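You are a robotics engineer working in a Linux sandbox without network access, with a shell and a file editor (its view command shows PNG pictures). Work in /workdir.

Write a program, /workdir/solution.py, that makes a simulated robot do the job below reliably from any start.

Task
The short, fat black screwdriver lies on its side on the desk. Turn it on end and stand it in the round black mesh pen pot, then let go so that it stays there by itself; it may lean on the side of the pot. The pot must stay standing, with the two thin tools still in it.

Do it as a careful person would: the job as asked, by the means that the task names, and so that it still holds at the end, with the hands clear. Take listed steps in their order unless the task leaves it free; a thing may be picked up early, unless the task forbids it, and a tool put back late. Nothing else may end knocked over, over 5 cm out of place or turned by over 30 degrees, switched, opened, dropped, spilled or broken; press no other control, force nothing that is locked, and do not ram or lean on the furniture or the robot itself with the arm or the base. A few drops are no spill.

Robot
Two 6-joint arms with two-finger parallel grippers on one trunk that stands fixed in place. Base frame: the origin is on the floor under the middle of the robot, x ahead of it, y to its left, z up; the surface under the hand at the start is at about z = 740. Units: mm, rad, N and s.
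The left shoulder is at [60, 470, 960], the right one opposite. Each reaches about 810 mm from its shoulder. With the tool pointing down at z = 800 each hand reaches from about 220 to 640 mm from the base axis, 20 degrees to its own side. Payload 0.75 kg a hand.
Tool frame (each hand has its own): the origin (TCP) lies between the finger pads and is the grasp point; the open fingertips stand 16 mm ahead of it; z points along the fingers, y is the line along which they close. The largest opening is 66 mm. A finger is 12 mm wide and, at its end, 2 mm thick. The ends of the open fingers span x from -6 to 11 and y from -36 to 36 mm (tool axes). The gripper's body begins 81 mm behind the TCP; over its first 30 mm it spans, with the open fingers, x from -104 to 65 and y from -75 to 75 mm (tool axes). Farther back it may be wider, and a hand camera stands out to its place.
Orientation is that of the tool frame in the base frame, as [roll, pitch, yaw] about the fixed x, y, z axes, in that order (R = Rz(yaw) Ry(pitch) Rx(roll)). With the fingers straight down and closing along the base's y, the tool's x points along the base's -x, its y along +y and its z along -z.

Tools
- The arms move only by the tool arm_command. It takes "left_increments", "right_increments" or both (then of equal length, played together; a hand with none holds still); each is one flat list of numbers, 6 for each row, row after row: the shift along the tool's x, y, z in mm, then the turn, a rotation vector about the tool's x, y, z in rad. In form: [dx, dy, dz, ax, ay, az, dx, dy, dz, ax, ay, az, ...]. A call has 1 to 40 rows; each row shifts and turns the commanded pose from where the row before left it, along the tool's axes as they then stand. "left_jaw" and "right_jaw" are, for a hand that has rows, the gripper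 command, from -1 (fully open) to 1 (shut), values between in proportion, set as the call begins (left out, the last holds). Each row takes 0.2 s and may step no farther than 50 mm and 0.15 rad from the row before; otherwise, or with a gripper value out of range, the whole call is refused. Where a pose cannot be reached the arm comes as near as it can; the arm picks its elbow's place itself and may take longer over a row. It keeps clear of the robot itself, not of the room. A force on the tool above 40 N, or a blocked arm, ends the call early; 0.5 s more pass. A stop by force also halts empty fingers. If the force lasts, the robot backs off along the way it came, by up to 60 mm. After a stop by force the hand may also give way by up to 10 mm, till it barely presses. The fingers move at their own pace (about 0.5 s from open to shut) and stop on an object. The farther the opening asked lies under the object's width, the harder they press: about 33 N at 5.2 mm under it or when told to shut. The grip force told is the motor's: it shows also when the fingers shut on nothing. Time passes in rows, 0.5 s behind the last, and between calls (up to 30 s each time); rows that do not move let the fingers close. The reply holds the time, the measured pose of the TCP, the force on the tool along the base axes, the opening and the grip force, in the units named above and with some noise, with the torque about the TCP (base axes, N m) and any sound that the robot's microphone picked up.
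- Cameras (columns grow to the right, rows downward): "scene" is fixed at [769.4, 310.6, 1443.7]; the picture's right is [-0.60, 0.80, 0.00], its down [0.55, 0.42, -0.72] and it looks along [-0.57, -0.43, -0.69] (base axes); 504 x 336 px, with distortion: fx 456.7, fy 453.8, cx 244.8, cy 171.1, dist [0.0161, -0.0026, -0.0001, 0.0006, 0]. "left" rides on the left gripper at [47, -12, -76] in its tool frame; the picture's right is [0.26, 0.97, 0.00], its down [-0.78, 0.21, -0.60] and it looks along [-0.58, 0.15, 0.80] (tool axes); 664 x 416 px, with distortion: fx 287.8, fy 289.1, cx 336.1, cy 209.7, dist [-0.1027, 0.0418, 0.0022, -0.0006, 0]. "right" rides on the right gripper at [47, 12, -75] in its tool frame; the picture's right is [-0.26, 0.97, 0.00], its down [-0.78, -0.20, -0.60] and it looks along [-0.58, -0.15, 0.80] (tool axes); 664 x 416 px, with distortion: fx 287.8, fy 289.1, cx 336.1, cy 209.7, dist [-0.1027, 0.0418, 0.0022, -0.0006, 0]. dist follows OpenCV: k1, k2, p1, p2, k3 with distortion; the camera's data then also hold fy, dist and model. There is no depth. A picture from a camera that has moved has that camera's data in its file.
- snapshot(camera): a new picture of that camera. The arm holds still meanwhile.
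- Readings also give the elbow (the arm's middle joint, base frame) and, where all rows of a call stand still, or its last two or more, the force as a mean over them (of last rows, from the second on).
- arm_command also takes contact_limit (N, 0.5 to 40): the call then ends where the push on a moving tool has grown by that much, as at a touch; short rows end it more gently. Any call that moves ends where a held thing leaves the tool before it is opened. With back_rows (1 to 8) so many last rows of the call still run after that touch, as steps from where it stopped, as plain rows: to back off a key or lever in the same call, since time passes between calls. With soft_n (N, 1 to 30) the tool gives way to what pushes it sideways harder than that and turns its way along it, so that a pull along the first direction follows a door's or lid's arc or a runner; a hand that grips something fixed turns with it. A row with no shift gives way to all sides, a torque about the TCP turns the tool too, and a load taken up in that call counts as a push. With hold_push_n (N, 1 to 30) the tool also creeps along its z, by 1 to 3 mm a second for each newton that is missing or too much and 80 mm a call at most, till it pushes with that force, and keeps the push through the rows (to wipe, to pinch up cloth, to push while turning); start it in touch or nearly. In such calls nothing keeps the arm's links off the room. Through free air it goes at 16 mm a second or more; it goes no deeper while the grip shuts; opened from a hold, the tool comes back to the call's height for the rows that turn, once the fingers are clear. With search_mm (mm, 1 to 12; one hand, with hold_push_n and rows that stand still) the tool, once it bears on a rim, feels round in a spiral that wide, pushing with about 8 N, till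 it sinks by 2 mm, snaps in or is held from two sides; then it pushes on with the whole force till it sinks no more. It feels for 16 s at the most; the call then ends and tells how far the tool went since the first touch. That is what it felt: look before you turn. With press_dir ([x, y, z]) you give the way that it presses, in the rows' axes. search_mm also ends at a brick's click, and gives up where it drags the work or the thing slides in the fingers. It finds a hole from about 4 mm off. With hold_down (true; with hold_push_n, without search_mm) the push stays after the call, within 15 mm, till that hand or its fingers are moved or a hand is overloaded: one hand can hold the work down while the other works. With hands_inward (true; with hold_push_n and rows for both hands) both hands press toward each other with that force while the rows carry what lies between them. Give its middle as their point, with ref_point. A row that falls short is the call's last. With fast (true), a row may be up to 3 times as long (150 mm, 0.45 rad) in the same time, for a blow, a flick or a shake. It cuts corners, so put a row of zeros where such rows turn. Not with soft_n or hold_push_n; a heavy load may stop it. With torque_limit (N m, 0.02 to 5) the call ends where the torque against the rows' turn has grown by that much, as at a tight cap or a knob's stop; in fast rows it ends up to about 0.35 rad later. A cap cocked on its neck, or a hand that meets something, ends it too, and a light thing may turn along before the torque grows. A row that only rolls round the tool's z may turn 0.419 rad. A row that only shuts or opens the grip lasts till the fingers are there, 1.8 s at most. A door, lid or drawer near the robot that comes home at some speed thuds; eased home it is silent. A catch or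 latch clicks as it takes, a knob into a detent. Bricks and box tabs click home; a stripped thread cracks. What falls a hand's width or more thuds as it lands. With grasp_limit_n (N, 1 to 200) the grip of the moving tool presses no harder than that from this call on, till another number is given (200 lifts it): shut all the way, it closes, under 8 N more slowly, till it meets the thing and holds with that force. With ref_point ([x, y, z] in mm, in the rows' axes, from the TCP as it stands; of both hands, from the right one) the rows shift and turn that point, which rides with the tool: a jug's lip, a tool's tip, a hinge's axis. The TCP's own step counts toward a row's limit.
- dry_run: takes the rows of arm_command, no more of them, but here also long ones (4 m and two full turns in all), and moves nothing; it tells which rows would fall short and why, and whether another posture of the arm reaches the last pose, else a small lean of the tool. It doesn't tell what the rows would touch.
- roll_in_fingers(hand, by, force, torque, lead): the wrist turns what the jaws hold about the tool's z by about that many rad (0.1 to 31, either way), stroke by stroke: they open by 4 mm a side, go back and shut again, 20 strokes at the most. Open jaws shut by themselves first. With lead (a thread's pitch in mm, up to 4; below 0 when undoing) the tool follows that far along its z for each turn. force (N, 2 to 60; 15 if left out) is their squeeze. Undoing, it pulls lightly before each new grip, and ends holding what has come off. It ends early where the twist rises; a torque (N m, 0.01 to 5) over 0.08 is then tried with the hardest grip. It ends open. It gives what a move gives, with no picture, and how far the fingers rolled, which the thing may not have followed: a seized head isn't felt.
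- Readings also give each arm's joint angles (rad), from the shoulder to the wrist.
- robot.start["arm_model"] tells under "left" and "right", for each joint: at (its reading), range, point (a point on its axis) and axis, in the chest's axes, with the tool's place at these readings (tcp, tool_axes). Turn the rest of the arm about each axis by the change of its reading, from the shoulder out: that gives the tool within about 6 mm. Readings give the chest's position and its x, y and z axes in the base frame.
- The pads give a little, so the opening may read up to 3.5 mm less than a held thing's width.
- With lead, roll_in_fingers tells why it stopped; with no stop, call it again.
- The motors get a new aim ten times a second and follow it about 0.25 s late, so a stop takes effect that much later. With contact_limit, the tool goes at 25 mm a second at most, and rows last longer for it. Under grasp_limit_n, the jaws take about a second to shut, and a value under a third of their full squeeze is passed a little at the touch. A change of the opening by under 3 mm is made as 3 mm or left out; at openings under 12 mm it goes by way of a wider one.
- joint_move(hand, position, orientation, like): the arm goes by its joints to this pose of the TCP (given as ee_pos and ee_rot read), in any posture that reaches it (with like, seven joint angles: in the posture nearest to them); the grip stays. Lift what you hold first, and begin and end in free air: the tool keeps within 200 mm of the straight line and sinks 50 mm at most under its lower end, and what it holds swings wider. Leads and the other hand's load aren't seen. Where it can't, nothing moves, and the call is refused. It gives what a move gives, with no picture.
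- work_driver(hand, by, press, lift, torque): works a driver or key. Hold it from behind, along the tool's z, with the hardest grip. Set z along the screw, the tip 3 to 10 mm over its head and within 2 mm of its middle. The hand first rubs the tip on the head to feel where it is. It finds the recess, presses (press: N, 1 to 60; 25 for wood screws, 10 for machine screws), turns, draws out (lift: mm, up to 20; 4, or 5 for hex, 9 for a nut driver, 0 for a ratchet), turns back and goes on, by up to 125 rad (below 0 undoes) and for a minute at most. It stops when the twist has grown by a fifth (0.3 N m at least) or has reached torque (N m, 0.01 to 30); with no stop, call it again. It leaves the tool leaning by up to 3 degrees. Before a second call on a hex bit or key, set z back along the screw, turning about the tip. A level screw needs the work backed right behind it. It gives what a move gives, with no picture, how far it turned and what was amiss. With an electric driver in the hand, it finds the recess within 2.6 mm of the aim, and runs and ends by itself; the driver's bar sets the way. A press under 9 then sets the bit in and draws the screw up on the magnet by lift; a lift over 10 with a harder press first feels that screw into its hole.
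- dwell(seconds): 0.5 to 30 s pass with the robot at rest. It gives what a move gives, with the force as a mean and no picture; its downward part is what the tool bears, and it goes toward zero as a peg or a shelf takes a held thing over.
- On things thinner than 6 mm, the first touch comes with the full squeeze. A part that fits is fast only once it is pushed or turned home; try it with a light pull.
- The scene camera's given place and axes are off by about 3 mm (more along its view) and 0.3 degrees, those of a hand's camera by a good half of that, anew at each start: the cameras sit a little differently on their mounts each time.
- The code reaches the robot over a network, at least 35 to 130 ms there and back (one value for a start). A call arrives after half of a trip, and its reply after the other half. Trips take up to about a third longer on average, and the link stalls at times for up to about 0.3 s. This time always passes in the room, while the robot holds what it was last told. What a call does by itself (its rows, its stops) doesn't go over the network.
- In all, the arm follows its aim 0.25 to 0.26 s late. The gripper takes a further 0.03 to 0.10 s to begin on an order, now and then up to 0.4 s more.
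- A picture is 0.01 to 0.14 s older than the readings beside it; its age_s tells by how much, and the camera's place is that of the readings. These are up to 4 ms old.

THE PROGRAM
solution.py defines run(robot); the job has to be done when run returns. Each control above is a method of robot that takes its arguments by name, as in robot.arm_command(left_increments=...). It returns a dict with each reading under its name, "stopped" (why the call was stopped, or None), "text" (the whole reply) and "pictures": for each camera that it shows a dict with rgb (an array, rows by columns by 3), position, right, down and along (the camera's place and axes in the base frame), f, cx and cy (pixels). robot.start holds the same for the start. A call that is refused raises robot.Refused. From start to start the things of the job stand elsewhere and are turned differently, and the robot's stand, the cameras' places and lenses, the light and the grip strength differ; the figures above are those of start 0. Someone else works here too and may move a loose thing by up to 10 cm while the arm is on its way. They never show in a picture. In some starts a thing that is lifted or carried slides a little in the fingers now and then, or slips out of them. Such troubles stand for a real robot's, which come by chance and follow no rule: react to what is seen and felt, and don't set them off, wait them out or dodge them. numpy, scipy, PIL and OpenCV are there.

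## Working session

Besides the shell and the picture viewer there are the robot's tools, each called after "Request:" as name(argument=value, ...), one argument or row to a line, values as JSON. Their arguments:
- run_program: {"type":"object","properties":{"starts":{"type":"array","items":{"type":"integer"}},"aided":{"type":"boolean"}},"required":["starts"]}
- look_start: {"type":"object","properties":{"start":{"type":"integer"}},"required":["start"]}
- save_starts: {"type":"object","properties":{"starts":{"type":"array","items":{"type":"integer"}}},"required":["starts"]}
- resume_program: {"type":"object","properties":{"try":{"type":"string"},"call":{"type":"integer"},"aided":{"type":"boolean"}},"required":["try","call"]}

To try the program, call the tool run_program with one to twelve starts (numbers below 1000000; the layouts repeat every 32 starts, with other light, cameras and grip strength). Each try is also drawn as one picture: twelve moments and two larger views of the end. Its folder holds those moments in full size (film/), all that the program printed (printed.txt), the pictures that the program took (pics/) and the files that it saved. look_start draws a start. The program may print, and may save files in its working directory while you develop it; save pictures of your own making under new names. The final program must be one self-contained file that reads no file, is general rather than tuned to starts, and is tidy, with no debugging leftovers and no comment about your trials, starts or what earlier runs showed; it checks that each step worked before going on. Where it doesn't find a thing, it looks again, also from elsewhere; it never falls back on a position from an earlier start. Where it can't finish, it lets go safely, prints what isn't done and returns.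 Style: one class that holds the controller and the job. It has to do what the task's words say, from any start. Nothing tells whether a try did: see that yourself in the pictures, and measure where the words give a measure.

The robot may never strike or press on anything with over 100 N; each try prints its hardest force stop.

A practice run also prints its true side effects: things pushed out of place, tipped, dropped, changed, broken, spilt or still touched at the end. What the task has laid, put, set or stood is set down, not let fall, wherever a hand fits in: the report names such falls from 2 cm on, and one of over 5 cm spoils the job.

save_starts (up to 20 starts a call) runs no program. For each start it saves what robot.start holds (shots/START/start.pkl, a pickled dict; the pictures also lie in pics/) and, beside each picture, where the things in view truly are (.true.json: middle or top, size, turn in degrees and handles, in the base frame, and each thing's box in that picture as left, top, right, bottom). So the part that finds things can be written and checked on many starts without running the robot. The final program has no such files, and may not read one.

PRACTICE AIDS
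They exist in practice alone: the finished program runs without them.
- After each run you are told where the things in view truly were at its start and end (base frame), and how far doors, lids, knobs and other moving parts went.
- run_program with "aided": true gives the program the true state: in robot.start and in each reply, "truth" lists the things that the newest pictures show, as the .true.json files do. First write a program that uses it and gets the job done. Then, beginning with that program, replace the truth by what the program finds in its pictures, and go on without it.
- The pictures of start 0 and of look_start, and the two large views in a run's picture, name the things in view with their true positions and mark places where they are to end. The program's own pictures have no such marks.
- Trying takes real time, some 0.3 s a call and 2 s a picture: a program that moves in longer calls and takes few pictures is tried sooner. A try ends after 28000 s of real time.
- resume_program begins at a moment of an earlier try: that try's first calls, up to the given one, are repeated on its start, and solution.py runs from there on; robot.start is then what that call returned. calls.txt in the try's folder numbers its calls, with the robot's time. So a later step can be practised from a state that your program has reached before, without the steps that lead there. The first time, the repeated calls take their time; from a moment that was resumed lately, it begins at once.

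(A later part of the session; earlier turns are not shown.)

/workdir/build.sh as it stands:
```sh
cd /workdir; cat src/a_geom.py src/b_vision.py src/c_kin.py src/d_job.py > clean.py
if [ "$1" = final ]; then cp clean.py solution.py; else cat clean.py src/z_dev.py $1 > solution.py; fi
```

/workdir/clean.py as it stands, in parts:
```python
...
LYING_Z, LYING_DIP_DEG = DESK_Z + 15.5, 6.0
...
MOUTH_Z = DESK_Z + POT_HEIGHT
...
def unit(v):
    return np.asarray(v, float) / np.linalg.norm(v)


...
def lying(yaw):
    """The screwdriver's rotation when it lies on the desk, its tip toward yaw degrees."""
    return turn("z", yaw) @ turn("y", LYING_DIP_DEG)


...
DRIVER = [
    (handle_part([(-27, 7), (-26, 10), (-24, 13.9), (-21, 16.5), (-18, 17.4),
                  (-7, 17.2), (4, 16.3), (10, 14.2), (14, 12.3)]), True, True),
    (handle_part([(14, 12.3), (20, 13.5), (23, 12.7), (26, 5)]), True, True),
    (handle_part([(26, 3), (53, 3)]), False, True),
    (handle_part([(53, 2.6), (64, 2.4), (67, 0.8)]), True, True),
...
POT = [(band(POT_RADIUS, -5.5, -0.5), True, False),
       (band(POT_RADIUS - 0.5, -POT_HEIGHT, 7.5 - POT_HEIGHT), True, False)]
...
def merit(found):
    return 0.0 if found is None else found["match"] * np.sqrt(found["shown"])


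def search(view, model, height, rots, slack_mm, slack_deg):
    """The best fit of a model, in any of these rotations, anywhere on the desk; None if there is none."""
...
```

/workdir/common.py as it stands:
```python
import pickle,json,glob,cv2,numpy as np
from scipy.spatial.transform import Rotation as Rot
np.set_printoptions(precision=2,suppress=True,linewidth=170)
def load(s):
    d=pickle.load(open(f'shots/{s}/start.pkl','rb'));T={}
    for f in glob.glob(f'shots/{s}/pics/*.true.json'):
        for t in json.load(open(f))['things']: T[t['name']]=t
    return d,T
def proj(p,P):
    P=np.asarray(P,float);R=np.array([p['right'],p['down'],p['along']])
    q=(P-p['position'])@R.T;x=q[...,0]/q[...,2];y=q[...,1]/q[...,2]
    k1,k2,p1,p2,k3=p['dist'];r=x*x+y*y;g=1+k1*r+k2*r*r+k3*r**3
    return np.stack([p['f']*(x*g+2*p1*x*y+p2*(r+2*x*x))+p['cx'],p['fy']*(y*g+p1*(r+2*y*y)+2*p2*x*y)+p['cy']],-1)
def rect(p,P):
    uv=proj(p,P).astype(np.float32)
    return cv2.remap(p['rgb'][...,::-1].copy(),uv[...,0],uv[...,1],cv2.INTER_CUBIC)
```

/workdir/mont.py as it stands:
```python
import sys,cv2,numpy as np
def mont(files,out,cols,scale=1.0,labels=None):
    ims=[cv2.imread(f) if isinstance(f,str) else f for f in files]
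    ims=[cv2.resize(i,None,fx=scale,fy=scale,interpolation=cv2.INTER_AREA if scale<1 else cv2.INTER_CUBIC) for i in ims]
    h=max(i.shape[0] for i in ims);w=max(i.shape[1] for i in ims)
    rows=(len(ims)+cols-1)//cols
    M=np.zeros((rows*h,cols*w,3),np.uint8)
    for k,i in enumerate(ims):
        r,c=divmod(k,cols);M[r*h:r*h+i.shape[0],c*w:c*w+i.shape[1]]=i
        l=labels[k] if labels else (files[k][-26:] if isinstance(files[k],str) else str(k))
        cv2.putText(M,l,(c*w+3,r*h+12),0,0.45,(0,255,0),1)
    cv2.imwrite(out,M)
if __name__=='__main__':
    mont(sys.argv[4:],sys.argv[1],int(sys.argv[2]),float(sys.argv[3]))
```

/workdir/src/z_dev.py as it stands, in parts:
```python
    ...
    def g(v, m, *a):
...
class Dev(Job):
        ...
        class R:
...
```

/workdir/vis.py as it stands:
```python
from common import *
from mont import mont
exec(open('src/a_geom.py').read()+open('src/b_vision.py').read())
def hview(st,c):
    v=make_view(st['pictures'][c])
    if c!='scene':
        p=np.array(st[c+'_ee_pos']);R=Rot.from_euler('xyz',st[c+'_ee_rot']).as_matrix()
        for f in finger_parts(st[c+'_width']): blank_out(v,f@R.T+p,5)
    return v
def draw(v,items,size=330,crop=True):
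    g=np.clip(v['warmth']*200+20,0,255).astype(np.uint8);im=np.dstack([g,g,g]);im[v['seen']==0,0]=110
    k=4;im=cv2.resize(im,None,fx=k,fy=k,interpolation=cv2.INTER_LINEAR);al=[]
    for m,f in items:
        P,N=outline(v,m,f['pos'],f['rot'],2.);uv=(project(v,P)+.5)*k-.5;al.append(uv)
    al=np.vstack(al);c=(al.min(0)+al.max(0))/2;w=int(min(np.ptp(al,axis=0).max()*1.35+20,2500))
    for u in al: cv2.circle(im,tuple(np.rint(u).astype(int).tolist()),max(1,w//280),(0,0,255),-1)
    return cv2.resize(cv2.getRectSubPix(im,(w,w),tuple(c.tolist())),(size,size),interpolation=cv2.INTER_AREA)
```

```bash
cd /workdir && ./lg 15 26 | sed -n 1,36p | cut -c1-140
```

```text
 travel r t33.8 3 [298.6 -67.4 841.2] err [-1.4 -0.3 -0.3] 0.1 F [8.3 8.1 -10.5] w 34.2
 [0] TRUE drv [310.9 -59.7 847.4] tilt 126 pot [380 100] 0
 #0 track check_hold right[0] drv [295.4 -64.7 834] az -105 el -70 m 0.48 s 0.73 d [-3.2 -4.5 -5.7]
 #1 track check_hold right[0] drv [295.7 -57.1 833.8] az 101 el -64 m 1.00 s 0.66 d [-2.9 3.7 -6.1]
 #2 track check_hold right[0] drv [296.6 -57 834.4] az 94 el -61 m 1.00 s 0.69 d [-2 4.1 -5.4]
 #3 track check_hold right[0] drv [297.1 -54.8 835.5] az 90 el -53 m 1.00 s 0.67 d [-1.5 6.5 -4.2]
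 hold right [-2.7 -2 12.1] [-40.8 -1.6 49.1]
Setback: the screwdriver has slid in the right hand
 travel r t42.3 27 [300.4 -89.8 802.3] err [1.5 0.2 4.2] 0.5 F [6.8 5.3 -10.3] w 34.2
 move r t43.7 4 [299.4 -89.2 777.4] err [0.5 0.8 2.3] 0.5 F [-7.3 -8.6 7.4] w 34.2
 [1] TRUE drv [303.9 -84.5 773.9] tilt 22 pot [380 100] 0
 lower r t44.7 1 [299.5 -88.9 774] err [0.1 0.3 0.6] 0.1 F [-7.9 -8.6 7.2] w 34.2
 lower r t45.6 1 [299.5 -88.9 769.6] err [0.1 0.3 -0.4] 0.2 F [-6.6 -7.6 6.4] w 34.2
 lower r t46.4 1 [299.7 -88.5 767.5] err [0.3 0.7 1.9] 0.4 F [-8.3 -9.4 8.8] w 34.2
 lower r t47.4 1 [300.5 -88 764.6] err [1.1 1.2 1] 0.3 F [-7.2 -8.7 8.3] w 33.9
 lower r t48.2 1 [300.8 -87.8 761.9] err [1.4 1.4 1.3] 0.3 F [-4.5 -3.6 6.4] w 33.9
 lower r t49.0 1 [300.4 -87.9 760.9] err [1 1.3 3] 0.5 F [6.2 2.7 8.2] w 33.9
 lower r t49.9 1 [299.6 -89 760.2] err [-0.8 -1.1 -1.7] 0.7 F [4.8 5.3 -4.3] w 33.6
 [2] TRUE drv [304.9 -84.5 757.8] tilt 15 pot [380 100] 0
 jaws right 60.0 59.7 0.1
 move r t54.0 9 [295.9 -92.7 823.5] err [-3.1 -2.6 -6.4] 0.9 F [1.4 4.7 -8.6] w 59.7
 [3] TRUE drv [306.9 -85.3 756] tilt 22 pot [380 100] 0
 #4 search spot_pot scene[3] pot [384.4 98.1 838.3] az -37 el 89 m 0.77 s 1.00 
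 #5 search spot_driver scene[3] drv [311.5 -84.9 755.3] az 103 el -6 m 0.97 s 1.00 
PLAN ('right' (12 0 0))
 jaws right 60.0 59.7 0.2
 travel r t60.0 15 [312.5 -75.2 904.5] err [3.7 -2 1.4] 1.4 F [-9.9 -19.6 -2.6] w 59.7
 [4] TRUE drv [306.9 -85.3 756] tilt 22 pot [380 100] 0
 #6 search spot_driver right[4] drv [315.2 -74.9 746.9] az 103 el -6 m 1.00 s 1.00 
 [5] TRUE drv [306.9 -85.3 756] tilt 22 pot [380 100] 0
 #7 search spot_pot scene[5] pot [384.4 98 838.3] az -38 el 89 m 0.78 s 1.00 
 move r t62.9 5 [313.6 -67 814.7] err [0 1 0.8] 0.3 F [1.2 3.4 6.1] w 59.7
 [6] TRUE drv [306.9 -85.3 756] tilt 22 pot [380 100] 0
 #8 track pick_up right[6] drv [310.5 -75.8 746.7] az 104 el -6 m 1.00 s 1.00 d [-4.7 -0.9 -0.2]
 move r t64.3 3 [311.3 -71.8 781.8] err [2 -1 0.4] 0.4 F [2.8 2.9 5.2] w 59.7
 [7] TRUE drv [306.9 -85.3 756] tilt 22 pot [380 100] 0
```

```bash
cd /workdir && sh build.sh
```

```text
(no output)
```

Request:
run_program(
  starts=[33,34,35,37,40,41,43,44],
  aided=true,
)

```text
start 33: the program ran to its end; ended at 88 s after 72 calls; force stops 0; side effects: none; picture: runs/016_start33/film.png
truly, at the start (base frame, mm): stubby screwdriver middle [301.0, -182.0, 756.0], turned 105.0 degrees; pen pot middle [380.0, 50.0, 789.0], turned 90.0 degrees; fibreglass brush middle [369.0, 58.0, 803.0], turned 90.0 degrees; pin vice middle [391.0, 42.0, 803.0], turned 90.0 degrees; axle punch middle [572.0, 54.0, 746.0], turned 117.0 degrees; brass wheel gauge middle [579.0, -8.0, 745.0], turned 78.0 degrees; black tool tray middle [600.0, 24.0, 749.0], turned 95.0 degrees; tweezer arm middle [622.0, 23.0, 747.0], turned to 0.0 degrees (shut 0.0, open 5.0); lid middle [540.0, -450.0, 813.0], turned 90.0 degrees; steel tweezers middle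 [627.0, 25.0, 747.0], turned 99.0 degrees; jeweller's screwdriver middle [576.0, -134.0, 746.0], turned 93.0 degrees; jeweller's screwdriver middle [600.0, -120.0, 746.0], turned 97.0 degrees; tin of grey paint middle [540.0, -450.0, 775.0], turned 90.0 degrees; jeweller's screwdriver middle [628.0, -135.0, 746.0], turned 91.0 degrees; jeweller's screwdriver middle [651.0, -112.0, 746.0], turned 98.0 degrees
truly, at the end (base frame, mm): stubby screwdriver middle [367.0, 48.0, 792.0], turned -112.0 degrees; pen pot middle [371.0, 54.0, 789.0], turned 90.0 degrees; spray bottle trigger middle [377.0, 625.0, 965.0], turned to -0.0 degrees (shut 0.0, open 20.0); lid middle [540.0, -450.0, 813.0], turned 90.0 degrees; spray bottle middle [340.0, 625.0, 875.0], turned 180.0 degrees; fibreglass brush middle [354.0, 65.0, 804.0], turned 101.0 degrees; glue bottle cap middle [510.0, -550.0, 820.0], turned 90.0 degrees; pin vice middle [388.0, 46.0, 803.0], turned 102.0 degrees; tin of grey paint middle [540.0, -450.0, 775.0], turned 90.0 degrees; glue bottle middle [510.0, -550.0, 783.0], turned 90.0 degrees; rubber stamp middle [600.0, 510.0, 779.0], turned 90.0 degrees; jeweller's screwdriver middle [576.0, -134.0, 746.0], turned 93.0 degrees
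truly, parts that move: tweezer arm turns from 0 (shut) to 5 (open) degrees: 0 at the start, 0 to 0 on the way, 0 at the end; spray bottle trigger turns from 0 (shut) to 20 (open) degrees: -0 at the start, -0 to -0 on the way, -0 at the end; left catch of the spares tub turns from 0 (shut) to 90 (open) degrees: -0 at the start, -0 to -0 on the way, -0 at the end
PLAN ('right', (12, 0, 0))
GAP 30.0 [373.0, 50.0, 824.0]
GAP 0.1 [370.0, 45.0, 797.0]
BLOB 1.00
Done: the screwdriver stands in the pot.

start 34: the program ran to its end; ended at 91 s after 71 calls; force stops 0; side effects: none; picture: runs/016_start34/film.png
truly, at the start (base frame, mm): stubby screwdriver middle [266.0, -123.0, 756.0], turned 180.0 degrees; pen pot middle [380.0, 100.0, 789.0], turned 90.0 degrees; fibreglass brush middle [369.0, 108.0, 803.0], turned 90.0 degrees; pin vice middle [391.0, 92.0, 803.0], turned 90.0 degrees; axle punch middle [572.0, 104.0, 746.0], turned 117.0 degrees; brass wheel gauge middle [579.0, 42.0, 745.0], turned 78.0 degrees; jeweller's screwdriver middle [576.0, -84.0, 746.0], turned 93.0 degrees; black tool tray middle [600.0, 74.0, 749.0], turned 95.0 degrees; jeweller's screwdriver middle [600.0, -70.0, 746.0], turned 97.0 degrees; tweezer arm middle [622.0, 73.0, 747.0], turned to 0.0 degrees (shut 0.0, open 5.0); steel tweezers middle [627.0, 75.0, 747.0], turned 99.0 degrees; jeweller's screwdriver middle [628.0, -85.0, 746.0], turned 91.0 degrees; tin of grey paint middle [540.0, -400.0, 775.0], turned 90.0 degrees; jeweller's screwdriver middle [651.0, -62.0, 746.0], turned 98.0 degrees
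truly, at the end (base frame, mm): stubby screwdriver middle [374.0, 99.0, 792.0], turned -144.0 degrees; pen pot middle [378.0, 104.0, 789.0], turned 87.0 degrees; fibreglass brush middle [362.0, 115.0, 804.0], turned 81.0 degrees; lid middle [540.0, -400.0, 813.0], turned 90.0 degrees; glue bottle cap middle [510.0, -500.0, 820.0], turned 90.0 degrees; pin vice middle [396.0, 93.0, 804.0], turned 108.0 degrees; spray bottle trigger middle [377.0, 675.0, 965.0], turned to -0.0 degrees (shut 0.0, open 20.0); tin of grey paint middle [540.0, -400.0, 775.0], turned 90.0 degrees; glue bottle middle [510.0, -500.0, 783.0], turned 90.0 degrees; spray bottle middle [340.0, 675.0, 875.0], turned 180.0 degrees; degreaser bottle cap middle [370.0, -700.0, 872.0], turned 102.0 degrees; bottle of degreaser middle [370.0, -700.0, 808.0], turned 102.0 degrees
truly, parts that move: tweezer arm turns from 0 (shut) to 5 (open) degrees: 0 at the start, 0 to 0 on the way, 0 at the end; spray bottle trigger turns from 0 (shut) to 20 (open) degrees: -0 at the start, -0 to -0 on the way, -0 at the end
PLAN ('right', (0, 0, 0))
GAP 29.0 [375.0, 99.0, 823.0]
GAP -2.5 [376.0, 97.0, 792.0]
BLOB 1.00
Done: the screwdriver stands in the pot.

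start 35: the program ran to its end; ended at 101 s after 76 calls; force stops 0; side effects: none; picture: runs/016_start35/film.png
truly, at the start (base frame, mm): stubby screwdriver middle [425.0, -15.0, 756.0], turned 169.0 degrees; pen pot middle [430.0, 100.0, 789.0], turned 90.0 degrees; fibreglass brush middle [419.0, 109.0, 803.0], turned 90.0 degrees; pin vice middle [441.0, 92.0, 803.0], turned 90.0 degrees; jeweller's screwdriver middle [626.0, -83.0, 746.0], turned 93.0 degrees; axle punch middle [622.0, 104.0, 746.0], turned 117.0 degrees
truly, at the end (base frame, mm): stubby screwdriver middle [424.0, 114.0, 792.0], turned -165.0 degrees; pen pot middle [427.0, 113.0, 789.0], turned 89.0 degrees; fibreglass brush middle [410.0, 123.0, 804.0], turned 80.0 degrees; pin vice middle [442.0, 102.0, 804.0], turned 97.0 degrees; lid middle [590.0, -400.0, 813.0], turned 90.0 degrees; glue bottle cap middle [560.0, -500.0, 820.0], turned 90.0 degrees; tin of grey paint middle [590.0, -400.0, 775.0], turned 90.0 degrees; glue bottle middle [560.0, -500.0, 783.0], turned 90.0 degrees
truly, parts that move: tweezer arm turns from 0 (shut) to 5 (open) degrees: 0 at the start, 0 to 0 on the way, 0 at the end; right catch of the spares tub turns from 0 (shut) to 90 (open) degrees: -0 at the start, -0 to -0 on the way, -0 at the end; left catch of the spares tub turns from 0 (shut) to 90 (open) degrees: -0 at the start, -0 to -0 on the way, -0 at the end
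PLAN ('right', (0, -16, 0))
GAP 28.1 [426.0, 104.0, 822.0]
GAP -0.1 [426.0, 107.0, 792.0]
BLOB 1.00
Done: the screwdriver stands in the pot.

start 37: the program ran to its end; ended at 84 s after 73 calls; force stops 0; side effects: none; picture: runs/016_start37/film.png
truly, at the start (base frame, mm): stubby screwdriver middle [455.0, -163.0, 756.0], turned 57.0 degrees; pen pot middle [430.0, 100.0, 789.0], turned 90.0 degrees; fibreglass brush middle [419.0, 109.0, 803.0], turned 90.0 degrees; pin vice middle [441.0, 92.0, 803.0], turned 90.0 degrees; axle punch middle [622.0, 104.0, 746.0], turned 117.0 degrees; brass wheel gauge middle [629.0, 42.0, 745.0], turned 78.0 degrees
truly, at the end (base frame, mm): stubby screwdriver middle [425.0, 112.0, 792.0], turned -162.0 degrees; pen pot middle [428.0, 110.0, 789.0], turned 91.0 degrees; fibreglass brush middle [409.0, 116.0, 804.0], turned 92.0 degrees; pin vice middle [443.0, 100.0, 804.0], turned 81.0 degrees; lid middle [590.0, -400.0, 813.0], turned 90.0 degrees; glue bottle cap middle [560.0, -500.0, 820.0], turned 90.0 degrees; spray bottle trigger middle [426.0, 675.0, 965.0], turned to -0.0 degrees (shut 0.0, open 20.0); tin of grey paint middle [590.0, -400.0, 775.0], turned 90.0 degrees; glue bottle middle [560.0, -500.0, 783.0], turned 90.0 degrees; spray bottle middle [390.0, 675.0, 875.0], turned -180.0 degrees
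truly, parts that move: spray bottle trigger turns from 0 (shut) to 20 (open) degrees: -0 at the start, -0 to -0 on the way, -0 at the end; right catch of the spares tub turns from 0 (shut) to 90 (open) degrees: -0 at the start, -0 to -0 on the way, -0 at the end; left catch of the spares tub turns from 0 (shut) to 90 (open) degrees: -0 at the start, -0 to -0 on the way, -0 at the end; tweezer arm turns from 0 (shut) to 5 (open) degrees: 0 at the start, 0 to 0 on the way, 0 at the end
PLAN ('right', (12, 0, 0))
GAP 29.5 [428.0, 104.0, 824.0]
GAP 0.7 [425.0, 108.0, 794.0]
BLOB 0.98
Done: the screwdriver stands in the pot.

start 40: the program ran to its end; ended at 105 s after 93 calls; force stops 0; side effects: none; picture: runs/016_start40/film.png
truly, at the start (base frame, mm): stubby screwdriver middle [428.0, -8.0, 756.0], turned -13.0 degrees; pen pot middle [380.0, 150.0, 789.0], turned 90.0 degrees; fibreglass brush middle [369.0, 158.0, 803.0], turned 90.0 degrees; pin vice middle [391.0, 142.0, 803.0], turned 90.0 degrees; jeweller's screwdriver middle [576.0, -34.0, 746.0], turned 93.0 degrees; jeweller's screwdriver middle [600.0, -20.0, 746.0], turned 97.0 degrees; lid middle [540.0, -350.0, 813.0], turned 90.0 degrees; jeweller's screwdriver middle [628.0, -35.0, 746.0], turned 91.0 degrees; brass wheel gauge middle [579.0, 92.0, 745.0], turned 78.0 degrees; tin of grey paint middle [540.0, -350.0, 775.0], turned 90.0 degrees; jeweller's screwdriver middle [651.0, -12.0, 746.0], turned 98.0 degrees; axle punch middle [572.0, 154.0, 746.0], turned 117.0 degrees; black tool tray middle [600.0, 124.0, 749.0], turned 95.0 degrees; right catch of the spares tub middle [700.0, -99.0, 763.0], turned to -0.0 degrees (shut 0.0, open 90.0); steel tweezers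 middle [627.0, 125.0, 747.0], turned 99.0 degrees; tweezer arm middle [622.0, 123.0, 747.0], turned to 0.0 degrees (shut 0.0, open 5.0)
truly, at the end (base frame, mm): stubby screwdriver middle [370.0, 156.0, 792.0], turned -146.0 degrees; pen pot middle [375.0, 156.0, 789.0], turned 88.0 degrees; fibreglass brush middle [357.0, 167.0, 805.0], turned 77.0 degrees; pin vice middle [390.0, 146.0, 803.0], turned 77.0 degrees; glue bottle cap middle [510.0, -450.0, 820.0], turned 90.0 degrees; lid middle [540.0, -350.0, 813.0], turned 90.0 degrees; glue bottle middle [510.0, -450.0, 783.0], turned 90.0 degrees; degreaser bottle cap middle [370.0, -650.0, 872.0], turned 102.0 degrees; tin of grey paint middle [540.0, -350.0, 775.0], turned 90.0 degrees; bottle of degreaser middle [370.0, -650.0, 808.0], turned 102.0 degrees; axle punch middle [572.0, 154.0, 746.0], turned 117.0 degrees
truly, parts that move: right catch of the spares tub turns from 0 (shut) to 90 (open) degrees: -0 at the start, -0 to -0 on the way, -0 at the end; tweezer arm turns from 0 (shut) to 5 (open) degrees: 0 at the start, 0 to 0 on the way, 0 at the end
PLAN ('right', (0, 8, 0))
Setback: the right arm stopped in row 5 (right hand): the held thing left the tool; the commanded pose is now
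PLAN ('right', (0, 8, 0))
GAP 28.8 [376.0, 152.0, 823.0]
GAP -2.9 [375.0, 151.0, 792.0]
BLOB 0.98
Done: the screwdriver stands in the pot.

start 41: the program ran to its end; ended at 163 s after 130 calls; force stops 0; side effects: none; picture: runs/016_start41/film.png
truly, at the start (base frame, mm): stubby screwdriver middle [341.0, -209.0, 756.0], turned -9.0 degrees; pen pot middle [430.0, 100.0, 789.0], turned 90.0 degrees; fibreglass brush middle [419.0, 108.0, 803.0], turned 90.0 degrees; pin vice middle [441.0, 92.0, 803.0], turned 90.0 degrees
truly, at the end (base frame, mm): stubby screwdriver middle [424.0, 106.0, 792.0], turned -166.0 degrees; pen pot middle [427.0, 107.0, 789.0], turned 85.0 degrees; fibreglass brush middle [411.0, 117.0, 804.0], turned 80.0 degrees; pin vice middle [444.0, 97.0, 804.0], turned 90.0 degrees; lid middle [590.0, -400.0, 813.0], turned 90.0 degrees; glue bottle cap middle [560.0, -500.0, 820.0], turned 90.0 degrees; tin of grey paint middle [590.0, -400.0, 775.0], turned 90.0 degrees; glue bottle middle [560.0, -500.0, 783.0], turned 90.0 degrees; degreaser bottle cap middle [420.0, -700.0, 872.0], turned 102.0 degrees
truly, parts that move: right catch of the spares tub turns from 0 (shut) to 90 (open) degrees: -0 at the start, -0 to -0 on the way, -0 at the end; tweezer arm turns from 0 (shut) to 5 (open) degrees: 0 at the start, 0 to 0 on the way, 0 at the end
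PLAN ('right', (12, 0, 0))
Setback: the left hand does not see the offered handle
Setback: the left hand does not see the offered handle
PLAN ('right', (12, 0, 0))
GAP 28.8 [426.0, 100.0, 823.0]
GAP -1.3 [427.0, 103.0, 792.0]
BLOB 0.99
Done: the screwdriver stands in the pot.

start 43: the program ran to its end; ended at 150 s after 122 calls; force stops 0; side effects: none; picture: runs/016_start43/film.png
truly, at the start (base frame, mm): stubby screwdriver middle [487.0, 49.0, 756.0], turned 164.0 degrees; pen pot middle [430.0, 150.0, 789.0], turned 90.0 degrees; pin vice middle [441.0, 142.0, 803.0], turned 90.0 degrees; fibreglass brush middle [419.0, 158.0, 803.0], turned 90.0 degrees; jeweller's screwdriver middle [626.0, -34.0, 746.0], turned 93.0 degrees; jeweller's screwdriver middle [650.0, -20.0, 746.0], turned 97.0 degrees; brass wheel gauge middle [629.0, 92.0, 745.0], turned 78.0 degrees; jeweller's screwdriver middle [678.0, -35.0, 746.0], turned 91.0 degrees; axle punch middle [622.0, 154.0, 746.0], turned 117.0 degrees; black tool tray middle [650.0, 124.0, 749.0], turned 95.0 degrees; lid middle [590.0, -350.0, 813.0], turned 90.0 degrees; jeweller's screwdriver middle [701.0, -12.0, 746.0], turned 98.0 degrees
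truly, at the end (base frame, mm): stubby screwdriver middle [420.0, 151.0, 792.0], turned -149.0 degrees; pen pot middle [425.0, 152.0, 789.0], turned 89.0 degrees; fibreglass brush middle [406.0, 162.0, 804.0], turned 71.0 degrees; pin vice middle [440.0, 144.0, 803.0], turned 70.0 degrees; glue bottle cap middle [560.0, -450.0, 820.0], turned 90.0 degrees; lid middle [590.0, -350.0, 813.0], turned 90.0 degrees; degreaser bottle cap middle [420.0, -650.0, 872.0], turned 102.0 degrees; glue bottle middle [560.0, -450.0, 783.0], turned 90.0 degrees; tin of grey paint middle [590.0, -350.0, 775.0], turned 90.0 degrees; bottle of degreaser middle [420.0, -650.0, 808.0], turned 102.0 degrees
truly, parts that move: spray bottle trigger turns from 0 (shut) to 20 (open) degrees: -0 at the start, -0 to -0 on the way, -0 at the end; tweezer arm turns from 0 (shut) to 5 (open) degrees: 0 at the start, 0 to 0 on the way, 0 at the end; right catch of the spares tub turns from 0 (shut) to 90 (open) degrees: -0 at the start, -0 to -0 on the way, -0 at the end
PLAN ('right', (12, -24, 0))
Setback: the screwdriver is not under the hand
PLAN ('right', (12, -24, 180))
PLAN ('right', (12, 0, 0))
GAP 27.2 [427.0, 150.0, 821.0]
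GAP -2.1 [425.0, 147.0, 792.0]
BLOB 0.99
Done: the screwdriver stands in the pot.

start 44: the program ran to its end; ended at 89 s after 74 calls; force stops 0; side effects: none; picture: runs/016_start44/film.png
truly, at the start (base frame, mm): stubby screwdriver middle [403.0, -79.0, 756.0], turned 136.0 degrees; pen pot middle [380.0, 100.0, 789.0], turned 90.0 degrees; fibreglass brush middle [369.0, 108.0, 803.0], turned 90.0 degrees; pin vice middle [391.0, 92.0, 803.0], turned 90.0 degrees; axle punch middle [572.0, 104.0, 746.0], turned 117.0 degrees; jeweller's screwdriver middle [576.0, -84.0, 746.0], turned 93.0 degrees; black tool tray middle [600.0, 74.0, 749.0], turned 95.0 degrees; jeweller's screwdriver middle [600.0, -70.0, 746.0], turned 97.0 degrees; tweezer arm middle [622.0, 73.0, 747.0], turned to 0.0 degrees (shut 0.0, open 5.0); lid middle [540.0, -400.0, 813.0], turned 90.0 degrees; steel tweezers middle [627.0, 75.0, 747.0], turned 99.0 degrees; jeweller's screwdriver middle [628.0, -85.0, 746.0], turned 91.0 degrees; tin of grey paint middle [540.0, -400.0, 775.0], turned 90.0 degrees; jeweller's screwdriver middle [651.0, -62.0, 746.0], turned 98.0 degrees
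truly, at the end (base frame, mm): stubby screwdriver middle [373.0, 108.0, 792.0], turned -132.0 degrees; pen pot middle [375.0, 110.0, 789.0], turned 96.0 degrees; fibreglass brush middle [358.0, 120.0, 804.0], turned 110.0 degrees; lid middle [540.0, -400.0, 813.0], turned 90.0 degrees; pin vice middle [393.0, 103.0, 804.0], turned 111.0 degrees; glue bottle cap middle [510.0, -500.0, 820.0], turned 90.0 degrees; tin of grey paint middle [540.0, -400.0, 775.0], turned 90.0 degrees; glue bottle middle [510.0, -500.0, 783.0], turned 90.0 degrees; degreaser bottle cap middle [370.0, -700.0, 872.0], turned 102.0 degrees; bottle of degreaser middle [370.0, -700.0, 808.0], turned 102.0 degrees
truly, parts that move: tweezer arm turns from 0 (shut) to 5 (open) degrees: 0 at the start, 0 to 0 on the way, 0 at the end; right catch of the spares tub turns from 0 (shut) to 90 (open) degrees: -0 at the start, -0 to -0 on the way, -0 at the end
PLAN ('right', (12, 0, 0))
GAP 29.6 [377.0, 100.0, 823.0]
GAP -0.7 [377.0, 103.0, 792.0]
BLOB 1.00
Done: the screwdriver stands in the pot.
```

```bash
cd /workdir && ./lg 16 41 | sed -n 20,62p | cut -c1-140; python3 -c "
import cv2
i=cv2.imread('runs/016_start41/fits.png');cv2.imwrite('m.png',i[240:480])"
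```

```text
 #6 track pick_up right[5] drv [318.2 -210.6 748.8] az -1 el -3 m 0.98 s 1.00 d [-1.1 4.9 0.7]
 move r t15.6 2 [321.8 -210.4 755.5] err [0.2 0.3 0.3] 0.1 F [-9.7 -9.4 4.3] w 60.1
 jaws right 0.0 35.3 29.5
 hold right [2.2 -0.6 7.4] [-81.3 0.1 -8.7]
 move r t18.7 5 [320.9 -210.9 797.4] err [-1 -0.8 -3.2] 0.7 F [-1.8 -0.6 -10.0] w 35.3
 [6] TRUE drv [319.5 -203.9 799] tilt 2 pot [430 100] 0
 #7 track check_hold right[6] drv [319.4 -210.9 792] az -3 el -4 m 1.00 s 0.75 d [2.2 -0 1.4]
 hold right [0.3 0 5.6] [-81 -1.5 -8.9]
 travel r t22.7 12 [420.2 -68.9 799.8] err [1 -0.6 2.4] 0.3 F [-15.0 -20.4 0.7] w 35.3
 travel r t26.3 15 [420.1 -65.3 834.9] err [-1.7 -0.3 -6.8] 0.9 F [16.4 8.2 -10.1] w 35.3
 move r t27.1 1 [421.2 -64.8 840.1] err [-0.6 0.2 -1.6] 0.3 F [0.0 0.9 -8.9] w 35.3
 [7] TRUE drv [458.7 -73.9 863.2] tilt 61 pot [430 100] 0
 #8 track check_hold right[7] drv [419.8 -60.8 838.7] az -70 el -60 m 0.90 s 0.74 d [0.4 -1 0.3]
 hold right [0.3 0 5.6] [-81 -1.5 -8.9]
 jaws left 54.0 54.0 0.1
 travel l t32.4 15 [363.8 -1.2 961.2] err [-2.7 -1.1 -7.7] 0.8 F [-8.0 15.7 -1.3] w 54.0
 move l t33.2 1 [366.5 -2.4 965.8] err [-0 -2.3 -3.1] 0.3 F [-1.3 2.9 -8.4] w 54.0
 move l t34.6 4 [373 -33 911.9] err [-0.9 1.8 3.7] 0.2 F [-8.9 16.1 1.9] w 54.0
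 move l t35.4 1 [374 -35.1 908.1] err [0.1 -0.3 -0.1] 0.2 F [-8.6 16.8 1.9] w 54.0
 [8] TRUE drv [460.7 -74.6 867.9] tilt 61 pot [430 100] 0
 #9 track hand_over left[8] drv [422.3 -71.6 846.5] az -70 el -61 m 0.07 s 1.00 d [2 -11.6 6.8]
Setback: the left hand does not see the offered handle
 move l t39.0 6 [351.5 -14.8 952.7] err [1.8 -1.1 -5.6] 0.3 F [9.5 -17.1 -2.5] w 54.0
 travel l t42.7 15 [287 330 1034.3] err [-3 1 4.3] 1.4 F [8.8 -6.0 0.9] w 54.0
 travel r t44.6 3 [421.6 -64.7 842.6] err [-0.2 0.3 0.9] 0.2 F [3.7 0.5 3.3] w 35.3
 [9] TRUE drv [458.7 -73.9 865.2] tilt 61 pot [430 100] 0
 #10 track check_hold right[9] drv [419.8 -60.5 840.7] az -70 el -61 m 0.96 s 0.74 d [0.1 -0.8 -0.2]
 hold right [0.3 0 5.6] [-81 -1.5 -8.9]
 jaws left 54.0 54.0 0.0
 travel l t49.6 15 [361.9 -2.8 965.5] err [-3.8 -2.5 -4.3] 0.6 F [-8.6 15.0 -0.6] w 54.0
 move l t50.5 1 [365.7 -0.3 965.7] err [0 -0 -4.1] 0.6 F [1.7 -4.7 -5.5] w 54.0
 move l t51.9 4 [372.5 -35.2 913.6] err [-0.5 -0.4 4.6] 0.5 F [-7.9 15.8 0.6] w 54.0
 move l t52.7 1 [373.5 -36.4 909.9] err [0.5 -1.6 0.9] 0.3 F [-8.2 17.8 0.2] w 54.0
 [10] TRUE drv [456.9 -73.9 862.9] tilt 61 pot [430 100] 0
 #11 track hand_over left[10] drv [420 -71.2 845.4] az -70 el -61 m 0.08 s 1.00 d [0.6 -11.3 5]
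Setback: the left hand does not see the offered handle
 move l t56.1 5 [349.8 -14.3 954.4] err [0.8 0.4 -5.7] 0.6 F [9.3 -17.9 -1.8] w 54.0
 travel l t59.7 15 [288.9 330.1 1034.8] err [-1.1 1.1 4.8] 1.0 F [11.9 -8.5 3.5] w 54.0
 travel r t63.1 11 [407.7 -121.4 796.6] err [2.1 0.2 0.8] 0.2 F [14.6 11.2 -6.6] w 35.3
 move r t64.3 3 [406.4 -120.7 777.4] err [0.8 0.9 4.6] 0.4 F [2.5 1.3 5.2] w 35.3
 move r t65.1 1 [405.7 -121.1 773.5] err [0.1 0.5 0.7] 0.3 F [0.6 1.0 4.2] w 35.3
 [11] TRUE drv [414.3 -120.5 780.3] tilt 10 pot [430 100] 0
 lower r t66.1 1 [405.2 -121.8 769.1] err [-0.5 -0.7 -0.4] 0.3 F [0.4 -1.2 4.8] w 35.3
```

View /workdir/m.png

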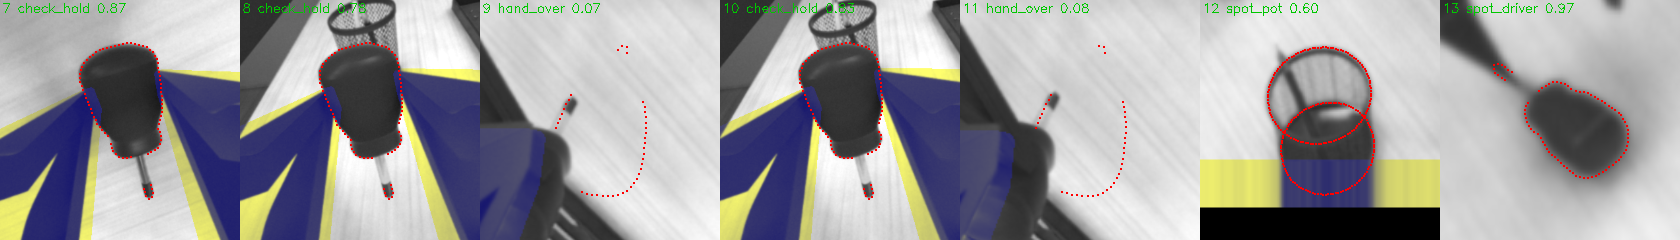

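```bash
cd /workdir && cat > t24.py <<'E'
import re,glob,numpy as np,pickle
np.set_printoptions(precision=0,suppress=True,linewidth=200)
from scipy.spatial.transform import Rotation as Rot
for f in sorted(glob.glob('runs/01[0-9]_*/dev.txt')):
    L=open(f).read().split('\n');prev=None;T=None;log=None
    for l in L:
        m=re.search(r'TRUE drv \[(.*?)\]',l)
        if m:T=np.array(m[1].split(),float)
        m=re.search(r'track (\w+) (\w+)\[(\d+)\] drv \[(.*?)\].* m (\S+) s .* d \[(.*?)\]',l)
        if m:
            if m[1]=='hand_over' and prev!='hand_over' and T is not None:
                log=log or pickle.load(open(f.replace('dev.txt','log.pkl'),'rb'));st=log[int(m[3])][1]
                p=np.array(m[4].split(),float);d=np.array(m[6].split(),float)
                print(f[5:8],f[14:16],'exp',p-d,'d',d,'m',m[5],'true-right',T-(p-d),'true-left',T-p,'q',np.round(st['right_joint angles'],1).tolist()[3:])
            prev=m[1]
E
python3 t24.py | tr -s ' ' | sed 's/\[ /[/g; s/\. / /g; s/\.\]/]/g'
```

```text
010 0/ exp [421 -100 844] d [18 -11 -5] m 1.00 true-right [15 -13 6] true-left [-3 -2 11] q [2.1, 2.3, 0.8, 0.4]
010 3/ exp [341 -60 839] d [6 -4 8] m 1.00 true-right [4 -2 8] true-left [-1 2 -0] q [2.0, 1.6, 0.7, 1.0]
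010 4/ exp [380 -96 839] d [-11 -9 -3] m 1.00 true-right [-8 0 -7] true-left [3 9 -4] q [1.7, 1.3, 1.1, 0.9]
010 6/ exp [300 -140 840] d [-7 -4 4] m 0.89 true-right [-10 -4 2] true-left [-3 -0 -2] q [2.1, 1.5, 1.2, 0.5]
010 7/ exp [300 -99 841] d [-4 -5 -7] m 1.00 true-right [-4 -1 -5] true-left [0 4 2] q [2.0, 1.5, 1.1, 0.6]
010 8/ exp [299 -178 843] d [12 0 8] m 0.98 true-right [9 -1 8] true-left [-3 -1 0] q [2.4, 1.9, 1.1, 0.3]
010 8/ exp [301 -181 841] d [16 1 9] m 0.96 true-right [10 -0 9] true-left [-6 -1 -0] q [2.4, 1.9, 1.1, 0.3]
011 10 exp [301 -20 904] d [4 -4 1] m 0.98 true-right [1 2 -1] true-left [-3 5 -2] q [1.9, 1.7, 1.1, 0.7]
011 13 exp [338 -59 900] d [-13 9 -9] m 0.86 true-right [-12 6 -6] true-left [1 -3 2] q [2.3, 2.6, 0.8, 0.3]
011 14 exp [298 -99 843] d [-14 -17 9] m 0.96 true-right [-5 -2 3] true-left [9 15 -6] q [2.1, 1.5, 1.1, 0.6]
011 4/ exp [338 -100 841] d [-12 -9 -3] m 1.00 true-right [-8 0 -6] true-left [5 9 -3] q [1.9, 1.4, 1.1, 0.7]
012 14 exp [300 -100 843] d [-15 -17 11] m 0.96 true-right [-5 -2 4] true-left [10 16 -8] q [2.1, 1.5, 1.1, 0.7]
012 15 exp [343 -100 840] d [-8 -0 -9] m 1.00 true-right [-11 -1 -7] true-left [-2 -1 3] q [1.9, 1.4, 1.1, 0.7]
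012 16 exp [303 -98 843] d [16 -0 10] m 0.91 true-right [9 -4 9] true-left [-8 -4 -1] q [2.1, 1.5, 1.1, 0.6]
012 17 exp [343 -99 839] d [4 6 -8] m 0.96 true-right [-4 -3 -5] true-left [-8 -9 3] q [1.9, 1.4, 1.1, 0.8]
012 18 exp [300 -98 838] d [0 1 -2] m 1.00 true-right [2 2 0] true-left [2 1 2] q [2.1, 1.5, 1.1, 0.6]
013 19 exp [339 -100 842] d [15 8 9] m 1.00 true-right [12 2 10] true-left [-2 -6 1] q [2.3, 2.5, 0.8, 0.3]
013 20 exp [299 60 904] d [-14 -4 -0] m 1.00 true-right [-12 3 -3] true-left [2 7 -2] q [1.8, 2.1, 0.6, 0.7]
013 21 exp [340 -99 842] d [-10 -2 5] m 1.00 true-right [-4 0 2] true-left [6 2 -4] q [2.3, 2.5, 0.8, 0.3]
013 22 exp [419 -62 842] d [9 -11 17] m 0.90 true-right [12 -4 12] true-left [3 7 -5] q [1.5, 1.4, 1.2, 0.9]
013 23 exp [382 -63 838] d [-5 -4 2] m 1.00 true-right [-10 2 -7] true-left [-6 6 -10] q [2.1, 2.4, 0.7, 0.4]
013 24 exp [300 -99 840] d [-14 0 1] m 1.00 true-right [-10 2 0] true-left [4 1 -1] q [2.1, 1.5, 1.0, 0.6]
013 25 exp [300 -101 841] d [13 3 2] m 0.98 true-right [12 -1 7] true-left [-1 -5 5] q [2.1, 1.5, 1.1, 0.5]
013 26 exp [301 -60 839] d [-0 -5 -2] m 0.40 true-right [11 0 9] true-left [12 5 11] q [2.2, 2.1, 0.9, 0.4]
013 26 exp [300 -60 840] d [1 -4 -2] m 0.38 true-right [13 1 9] true-left [12 6 10] q [2.2, 2.1, 1.0, 0.4]
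013 26 exp [300 -61 838] d [-4 -16 17] m 0.39 true-right [12 0 9] true-left [16 16 -8] q [2.2, 2.1, 1.0, 0.4]
013 26 exp [303 -64 844] d [4 -14 16] m 0.94 true-right [11 -4 12] true-left [8 10 -4] q [2.2, 2.1, 0.9, 0.4]
014 26 exp [301 -62 839] d [7 -15 15] m 0.93 true-right [10 -6 13] true-left [4 9 -2] q [2.2, 2.1, 0.9, 0.4]
014 27 exp [420 -62 839] d [4 -7 3] m 0.92 true-right [1 -4 6] true-left [-3 4 4] q [1.5, 1.3, 1.2, 0.9]
014 28 exp [300 -97 843] d [-8 -0 -8] m 1.00 true-right [-9 -3 -6] true-left [-1 -2 3] q [2.0, 1.3, 0.9, 0.8]
014 29 exp [340 -101 840] d [-11 -4 -2] m 1.00 true-right [-8 3 -5] true-left [3 7 -2] q [1.9, 1.3, 1.0, 0.8]
014 30 exp [341 -98 839] d [15 6 4] m 0.98 true-right [7 -2 7] true-left [-8 -8 4] q [1.9, 1.4, 1.1, 0.7]
014 31 exp [344 -99 840] d [12 18 3] m 0.93 true-right [4 0 11] true-left [-8 -18 8] q [1.9, 1.5, 1.2, 0.6]
015 26 exp [304 -100 844] d [4 -15 16] m 0.92 true-right [10 -4 14] true-left [6 10 -3] q [2.1, 1.6, 1.1, 0.7]
016 33 exp [340 -102 837] d [-8 9 -2] m 1.00 true-right [-3 2 5] true-left [5 -7 7] q [1.9, 1.3, 1.0, 0.8]
016 34 exp [384 -20 844] d [-4 -6 4] m 0.85 true-right [2 -3 8] true-left [5 3 3] q [1.5, 1.4, 1.1, 0.9]
016 35 exp [342 -58 843] d [6 -7 4] m 1.00 true-right [6 -4 8] true-left [-1 2 4] q [2.2, 2.6, 0.7, 0.3]
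016 37 exp [420 -63 842] d [12 -2 7] m 0.87 true-right [8 -2 10] true-left [-4 1 3] q [1.5, 1.4, 1.2, 0.9]
016 40 exp [300 -97 845] d [10 4 10] m 0.98 true-right [6 -2 12] true-left [-4 -6 2] q [2.0, 1.4, 1.0, 0.7]
016 41 exp [420 -60 840] d [2 -12 7] m 0.07 true-right [40 -15 28] true-left [38 -3 21] q [1.5, 1.4, 1.2, 0.9]
016 41 exp [419 -60 840] d [1 -11 5] m 0.08 true-right [38 -14 22] true-left [37 -3 18] q [1.5, 1.4, 1.2, 0.9]
016 41 exp [341 -60 901] d [32 -31 6] m 0.98 true-right [38 -35 4] true-left [6 -4 -2] q [2.3, 2.6, 0.8, 0.3]
016 43 exp [378 -60 841] d [2 -9 4] m 0.96 true-right [-0 -5 0] true-left [-2 4 -4] q [2.1, 2.4, 0.7, 0.4]
016 44 exp [297 -138 843] d [-15 -2 -6] m 1.00 true-right [-14 -0 -2] true-left [0 1 4] q [2.4, 2.0, 1.0, 0.3]
```

```bash
cd /workdir && cat > t25.py <<'E'
from common import *
import re,sys
f=sys.argv[1];log=pickle.load(open(f+'/log.pkl','rb'))
np.set_printoptions(precision=0)
for l in open(f+'/dev.txt'):
    m=re.search(r'(?:track|search) (\w+) (right|left)\[(\d+)\] drv \[(.*?)\] az (\S+) el (\S+) m (\S+)',l)
    if m and float(m[7])>.7:
        st=log[int(m[3])][1];t=[t for t in st['truth'] if t['name'].startswith('stubby')]
        if not t or not t[0].get('handles'): continue
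        c=np.array(t[0]['centre']);h=np.array(t[0]['handles'][0]);a=(c-h)/np.linalg.norm(c-h)
        print(m[3],m[1][:6],m[2][0],c+(h-c)*.78-np.array(m[4].split(),float),'az',m[5],round(np.degrees(np.arctan2(a[1],a[0]))),'el',m[6],round(np.degrees(np.arcsin(a[2]))),np.round(st[m[2]+'_joint angles'],1).tolist())
E
python3 t25.py runs/016_start41 | tr -s ' ' | head -24
```

```text
1 spot_d r [-15. 34. 10.] az -4 -9 el -1 0 [0.7, 0.3, 0.0, 1.8, 0.2, 1.3, 0.8]
3 pick_u r [ 2. 18. 10.] az -2 -9 el -4 0 [0.6, 0.4, 0.0, 1.9, 0.2, 1.0, 0.6]
4 pick_u r [ 1. 10. 8.] az -2 -9 el -3 0 [0.7, 0.5, 0.0, 1.9, 0.2, 0.9, 0.6]
5 pick_u r [3. 5. 7.] az -1 -9 el -3 0 [0.7, 0.6, 0.0, 1.9, 0.2, 0.8, 0.6]
6 check_ r [0. 7. 7.] az -3 -9 el -4 0 [0.7, 0.5, 0.0, 1.9, 0.2, 1.0, 0.6]
7 check_ r [ 39. -13. 24.] az -70 -77 el -60 -59 [0.5, 0.8, 0.0, 1.5, 1.4, 1.2, 0.9]
9 check_ r [ 39. -13. 24.] az -70 -77 el -61 -59 [0.5, 0.8, 0.0, 1.5, 1.4, 1.2, 0.9]
14 spot_d r [-7. 30. 16.] az -73 -79 el -2 0 [0.7, 0.5, 0.0, 1.4, 0.2, 1.1, 2.0]
16 pick_u r [ 9. 12. 17.] az -72 -79 el -1 0 [0.6, 0.6, 0.0, 1.6, 0.2, 0.9, 1.8]
17 pick_u r [ 9. 4. 13.] az -70 -79 el 2 0 [0.7, 0.7, 0.0, 1.6, 0.3, 0.8, 1.8]
18 pick_u r [ 9. -0. 12.] az -70 -79 el 2 0 [0.7, 0.7, 0.0, 1.5, 0.3, 0.8, 1.7]
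19 check_ r [ 7. 2. 13.] az -70 -77 el 3 0 [0.7, 0.7, 0.0, 1.5, 0.3, 0.9, 1.8]
20 check_ r [ 39. -35. 4.] az -110 -122 el -59 -53 [0.8, 0.4, 0.0, 2.3, 2.6, 0.8, 0.3]
21 hand_o l [ 6. -4. -2.] az -121 -125 el -62 -53 [1.0, 0.3, 0.0, 1.5, 0.4, 0.8, 0.5]
22 hand_o l [ 3. -1. 0.] az -122 -125 el -62 -53 [0.9, 0.7, 0.0, 0.9, 0.3, 1.1, 0.6]
23 hand_o l [ 3. -0. -0.] az -122 -125 el -62 -53 [0.9, 0.8, 0.0, 0.8, 0.3, 1.1, 0.6]
24 hand_o l [ 4. -0. -0.] az -123 -125 el -62 -53 [1.0, 0.8, 0.0, 0.8, 0.3, 1.1, 0.6]
25 check_ l [ 5. -0. -0.] az -126 -125 el -61 -53 [1.0, 0.8, 0.0, 0.8, 0.3, 1.1, 0.6]
27 check_ l [ 3. -0. -2.] az 127 -146 el -90 -82 [1.0, 0.3, 0.0, 1.5, -0.1, 1.1, 0.2]
28 check_ l [-0. -3. -1.] az 41 -162 el -89 -83 [0.7, 0.4, 0.0, 1.3, 0.2, 1.2, -0.8]
29 check_ l [ 1. -3. -1.] az 71 -166 el -89 -81 [0.7, 0.4, 0.0, 1.4, 0.2, 1.0, -0.9]
30 check_ l [ 1. -3. -1.] az 72 -162 el -89 -83 [0.7, 0.5, 0.0, 1.5, 0.2, 1.0, -0.9]
```

```bash
cd /workdir && cat > t26.py <<'E'
from vis import *
import re,time,sys
from multiprocessing import Pool
def perturb(v,st,h,rng,deg):
    p=np.array(st[h+'_ee_pos']);R=Rot.from_euler('xyz',st[h+'_ee_rot']).as_matrix();w=p-rng.uniform(0,200)*R[:,2]
    S=Rot.from_rotvec(unit(rng.normal(size=3))*np.radians(deg)).as_matrix();t=rng.normal(size=3)*6
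    return {**v,'eye':w+S@(v['eye']-w)+t,'axes':v['axes']@S.T},(lambda q:w+S@(q-w)+t),S
def one(f):
    rng=np.random.default_rng(1)
    L=pickle.load(open(f.replace('dev.txt','log.pkl'),'rb'));out=[]
    for l in open(f):
        m=re.search(r'search spot_(\w+) (left|right)\[(\d+)\] \w+ \[(.*?)\]',l)
        if not m: continue
        h=m[2];st=L[int(m[3])][1];v=hview(st,h);pos=np.array(m[4].split(),float)
        for k in range(2):
            u,T,S=perturb(v,st,h,rng,9)
            if m[1]=='pot': g=search(u,POT,MOUTH_Z,[np.eye(3)],*eval(sys.argv[1]))
            else: g=search(u,DRIVER,LYING_Z,[lying(y) for y in range(0,360,30)],*eval(sys.argv[2]))
            out.append('%s%d/%d'%(m[1][0],100*merit(g),np.linalg.norm(g['pos']-T(pos)) if g else -1))
    return f[5:16]+' '+' '.join(out)
if __name__=='__main__':
  with Pool(4) as P:
    for r in P.map(one,sorted(glob.glob('runs/01[46]_*/dev.txt'))): print(r)
E
nproc; time OMP_NUM_THREADS=1 python3 t26.py "[20,20,8],4" "[20,20,8],[5,4,40]"
```

```text
2
014_start26 d91/1 d89/0 p54/0 p53/0 p65/1 p44/21
014_start27 d100/0 d98/1 p55/0 p57/0 p61/2 p42/12
014_start28 d82/0 d82/2 d79/5 d75/1 p52/1 p55/1 p36/19 p70/0
014_start29 d92/0 d91/1 d89/1 d88/0 p53/2 p35/19 p48/15 p73/0
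014_start30 d100/1 d99/2 p67/0 p68/0 p64/0 p70/0
014_start31 d100/0 d100/0 p67/0 p67/0 p44/13 p61/0
016_start33 d100/0 d97/0 p61/0 p53/5 p45/1 p66/0
016_start34 d98/0 d98/0 p41/0 p41/0 p69/0 p49/17
016_start35 d86/0 d85/0 p67/0 p69/0 p69/0 p42/13
016_start37 d100/0 d100/0 p61/1 p64/0 p73/0 p52/4
016_start40 d92/0 d92/1 d90/1 d89/0 p59/1 p61/0 p32/17 p69/0
016_start41 d100/0 d100/0 d100/0 d100/0 p60/0 p40/24 p44/3 p68/0
016_start43 d78/0 d75/0 d82/2 d82/1 d100/0 d98/0 p36/20 p55/0 p69/0 p70/0
016_start44 d100/0 d97/0 p64/0 p64/0 p71/0 p56/0
real	0m16.382s
user	0m29.824s
sys	0m0.453s
```

```bash
cd /workdir && sed -i 's/g=search(u,POT,MOUTH_Z,\[np.eye(3)\],\*eval(sys.argv\[1\]))/g=max((search(u,POT,MOUTH_Z+dz,[np.eye(3)],*eval(sys.argv[1])) for dz in eval(sys.argv[3])),key=merit)/; s/if not m: continue/if not m or m[1]!="pot": continue/; s/range(2)/range(3)/' t26.py && time OMP_NUM_THREADS=1 python3 t26.py "[20,20,12],6" "[20,20,8],[5,4,40]" "(0,-18,18)"
```

```text
014_start26 p54/0 p53/0 p53/0 p71/0 p64/1 p45/20
014_start27 p57/0 p57/0 p56/1 p71/0 p71/0 p44/11
014_start28 p56/1 p54/0 p56/0 p70/0 p55/5 p60/1
014_start29 p55/0 p56/0 p54/0 p74/0 p72/0 p48/16
014_start30 p68/0 p69/0 p67/0 p70/0 p68/0 p71/0
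014_start31 p66/0 p63/0 p65/0 p61/0 p58/0 p62/0
016_start33 p62/0 p55/2 p62/0 p67/0 p45/1 p66/0
016_start34 p42/0 p42/0 p41/0 p74/0 p69/0 p48/17
016_start35 p69/0 p69/0 p70/0 p67/0 p68/0 p42/12
016_start37 p64/0 p56/5 p64/0 p73/0 p74/0 p54/2
016_start40 p62/0 p58/0 p60/0 p67/0 p66/0 p56/0
016_start41 p59/0 p59/0 p59/0 p69/0 p70/0 p68/0
016_start43 p55/0 p55/0 p54/0 p71/0 p69/0 p69/0
016_start44 p66/0 p64/0 p64/0 p70/0 p70/0 p59/0
real	0m15.151s
user	0m28.407s
sys	0m0.283s
```

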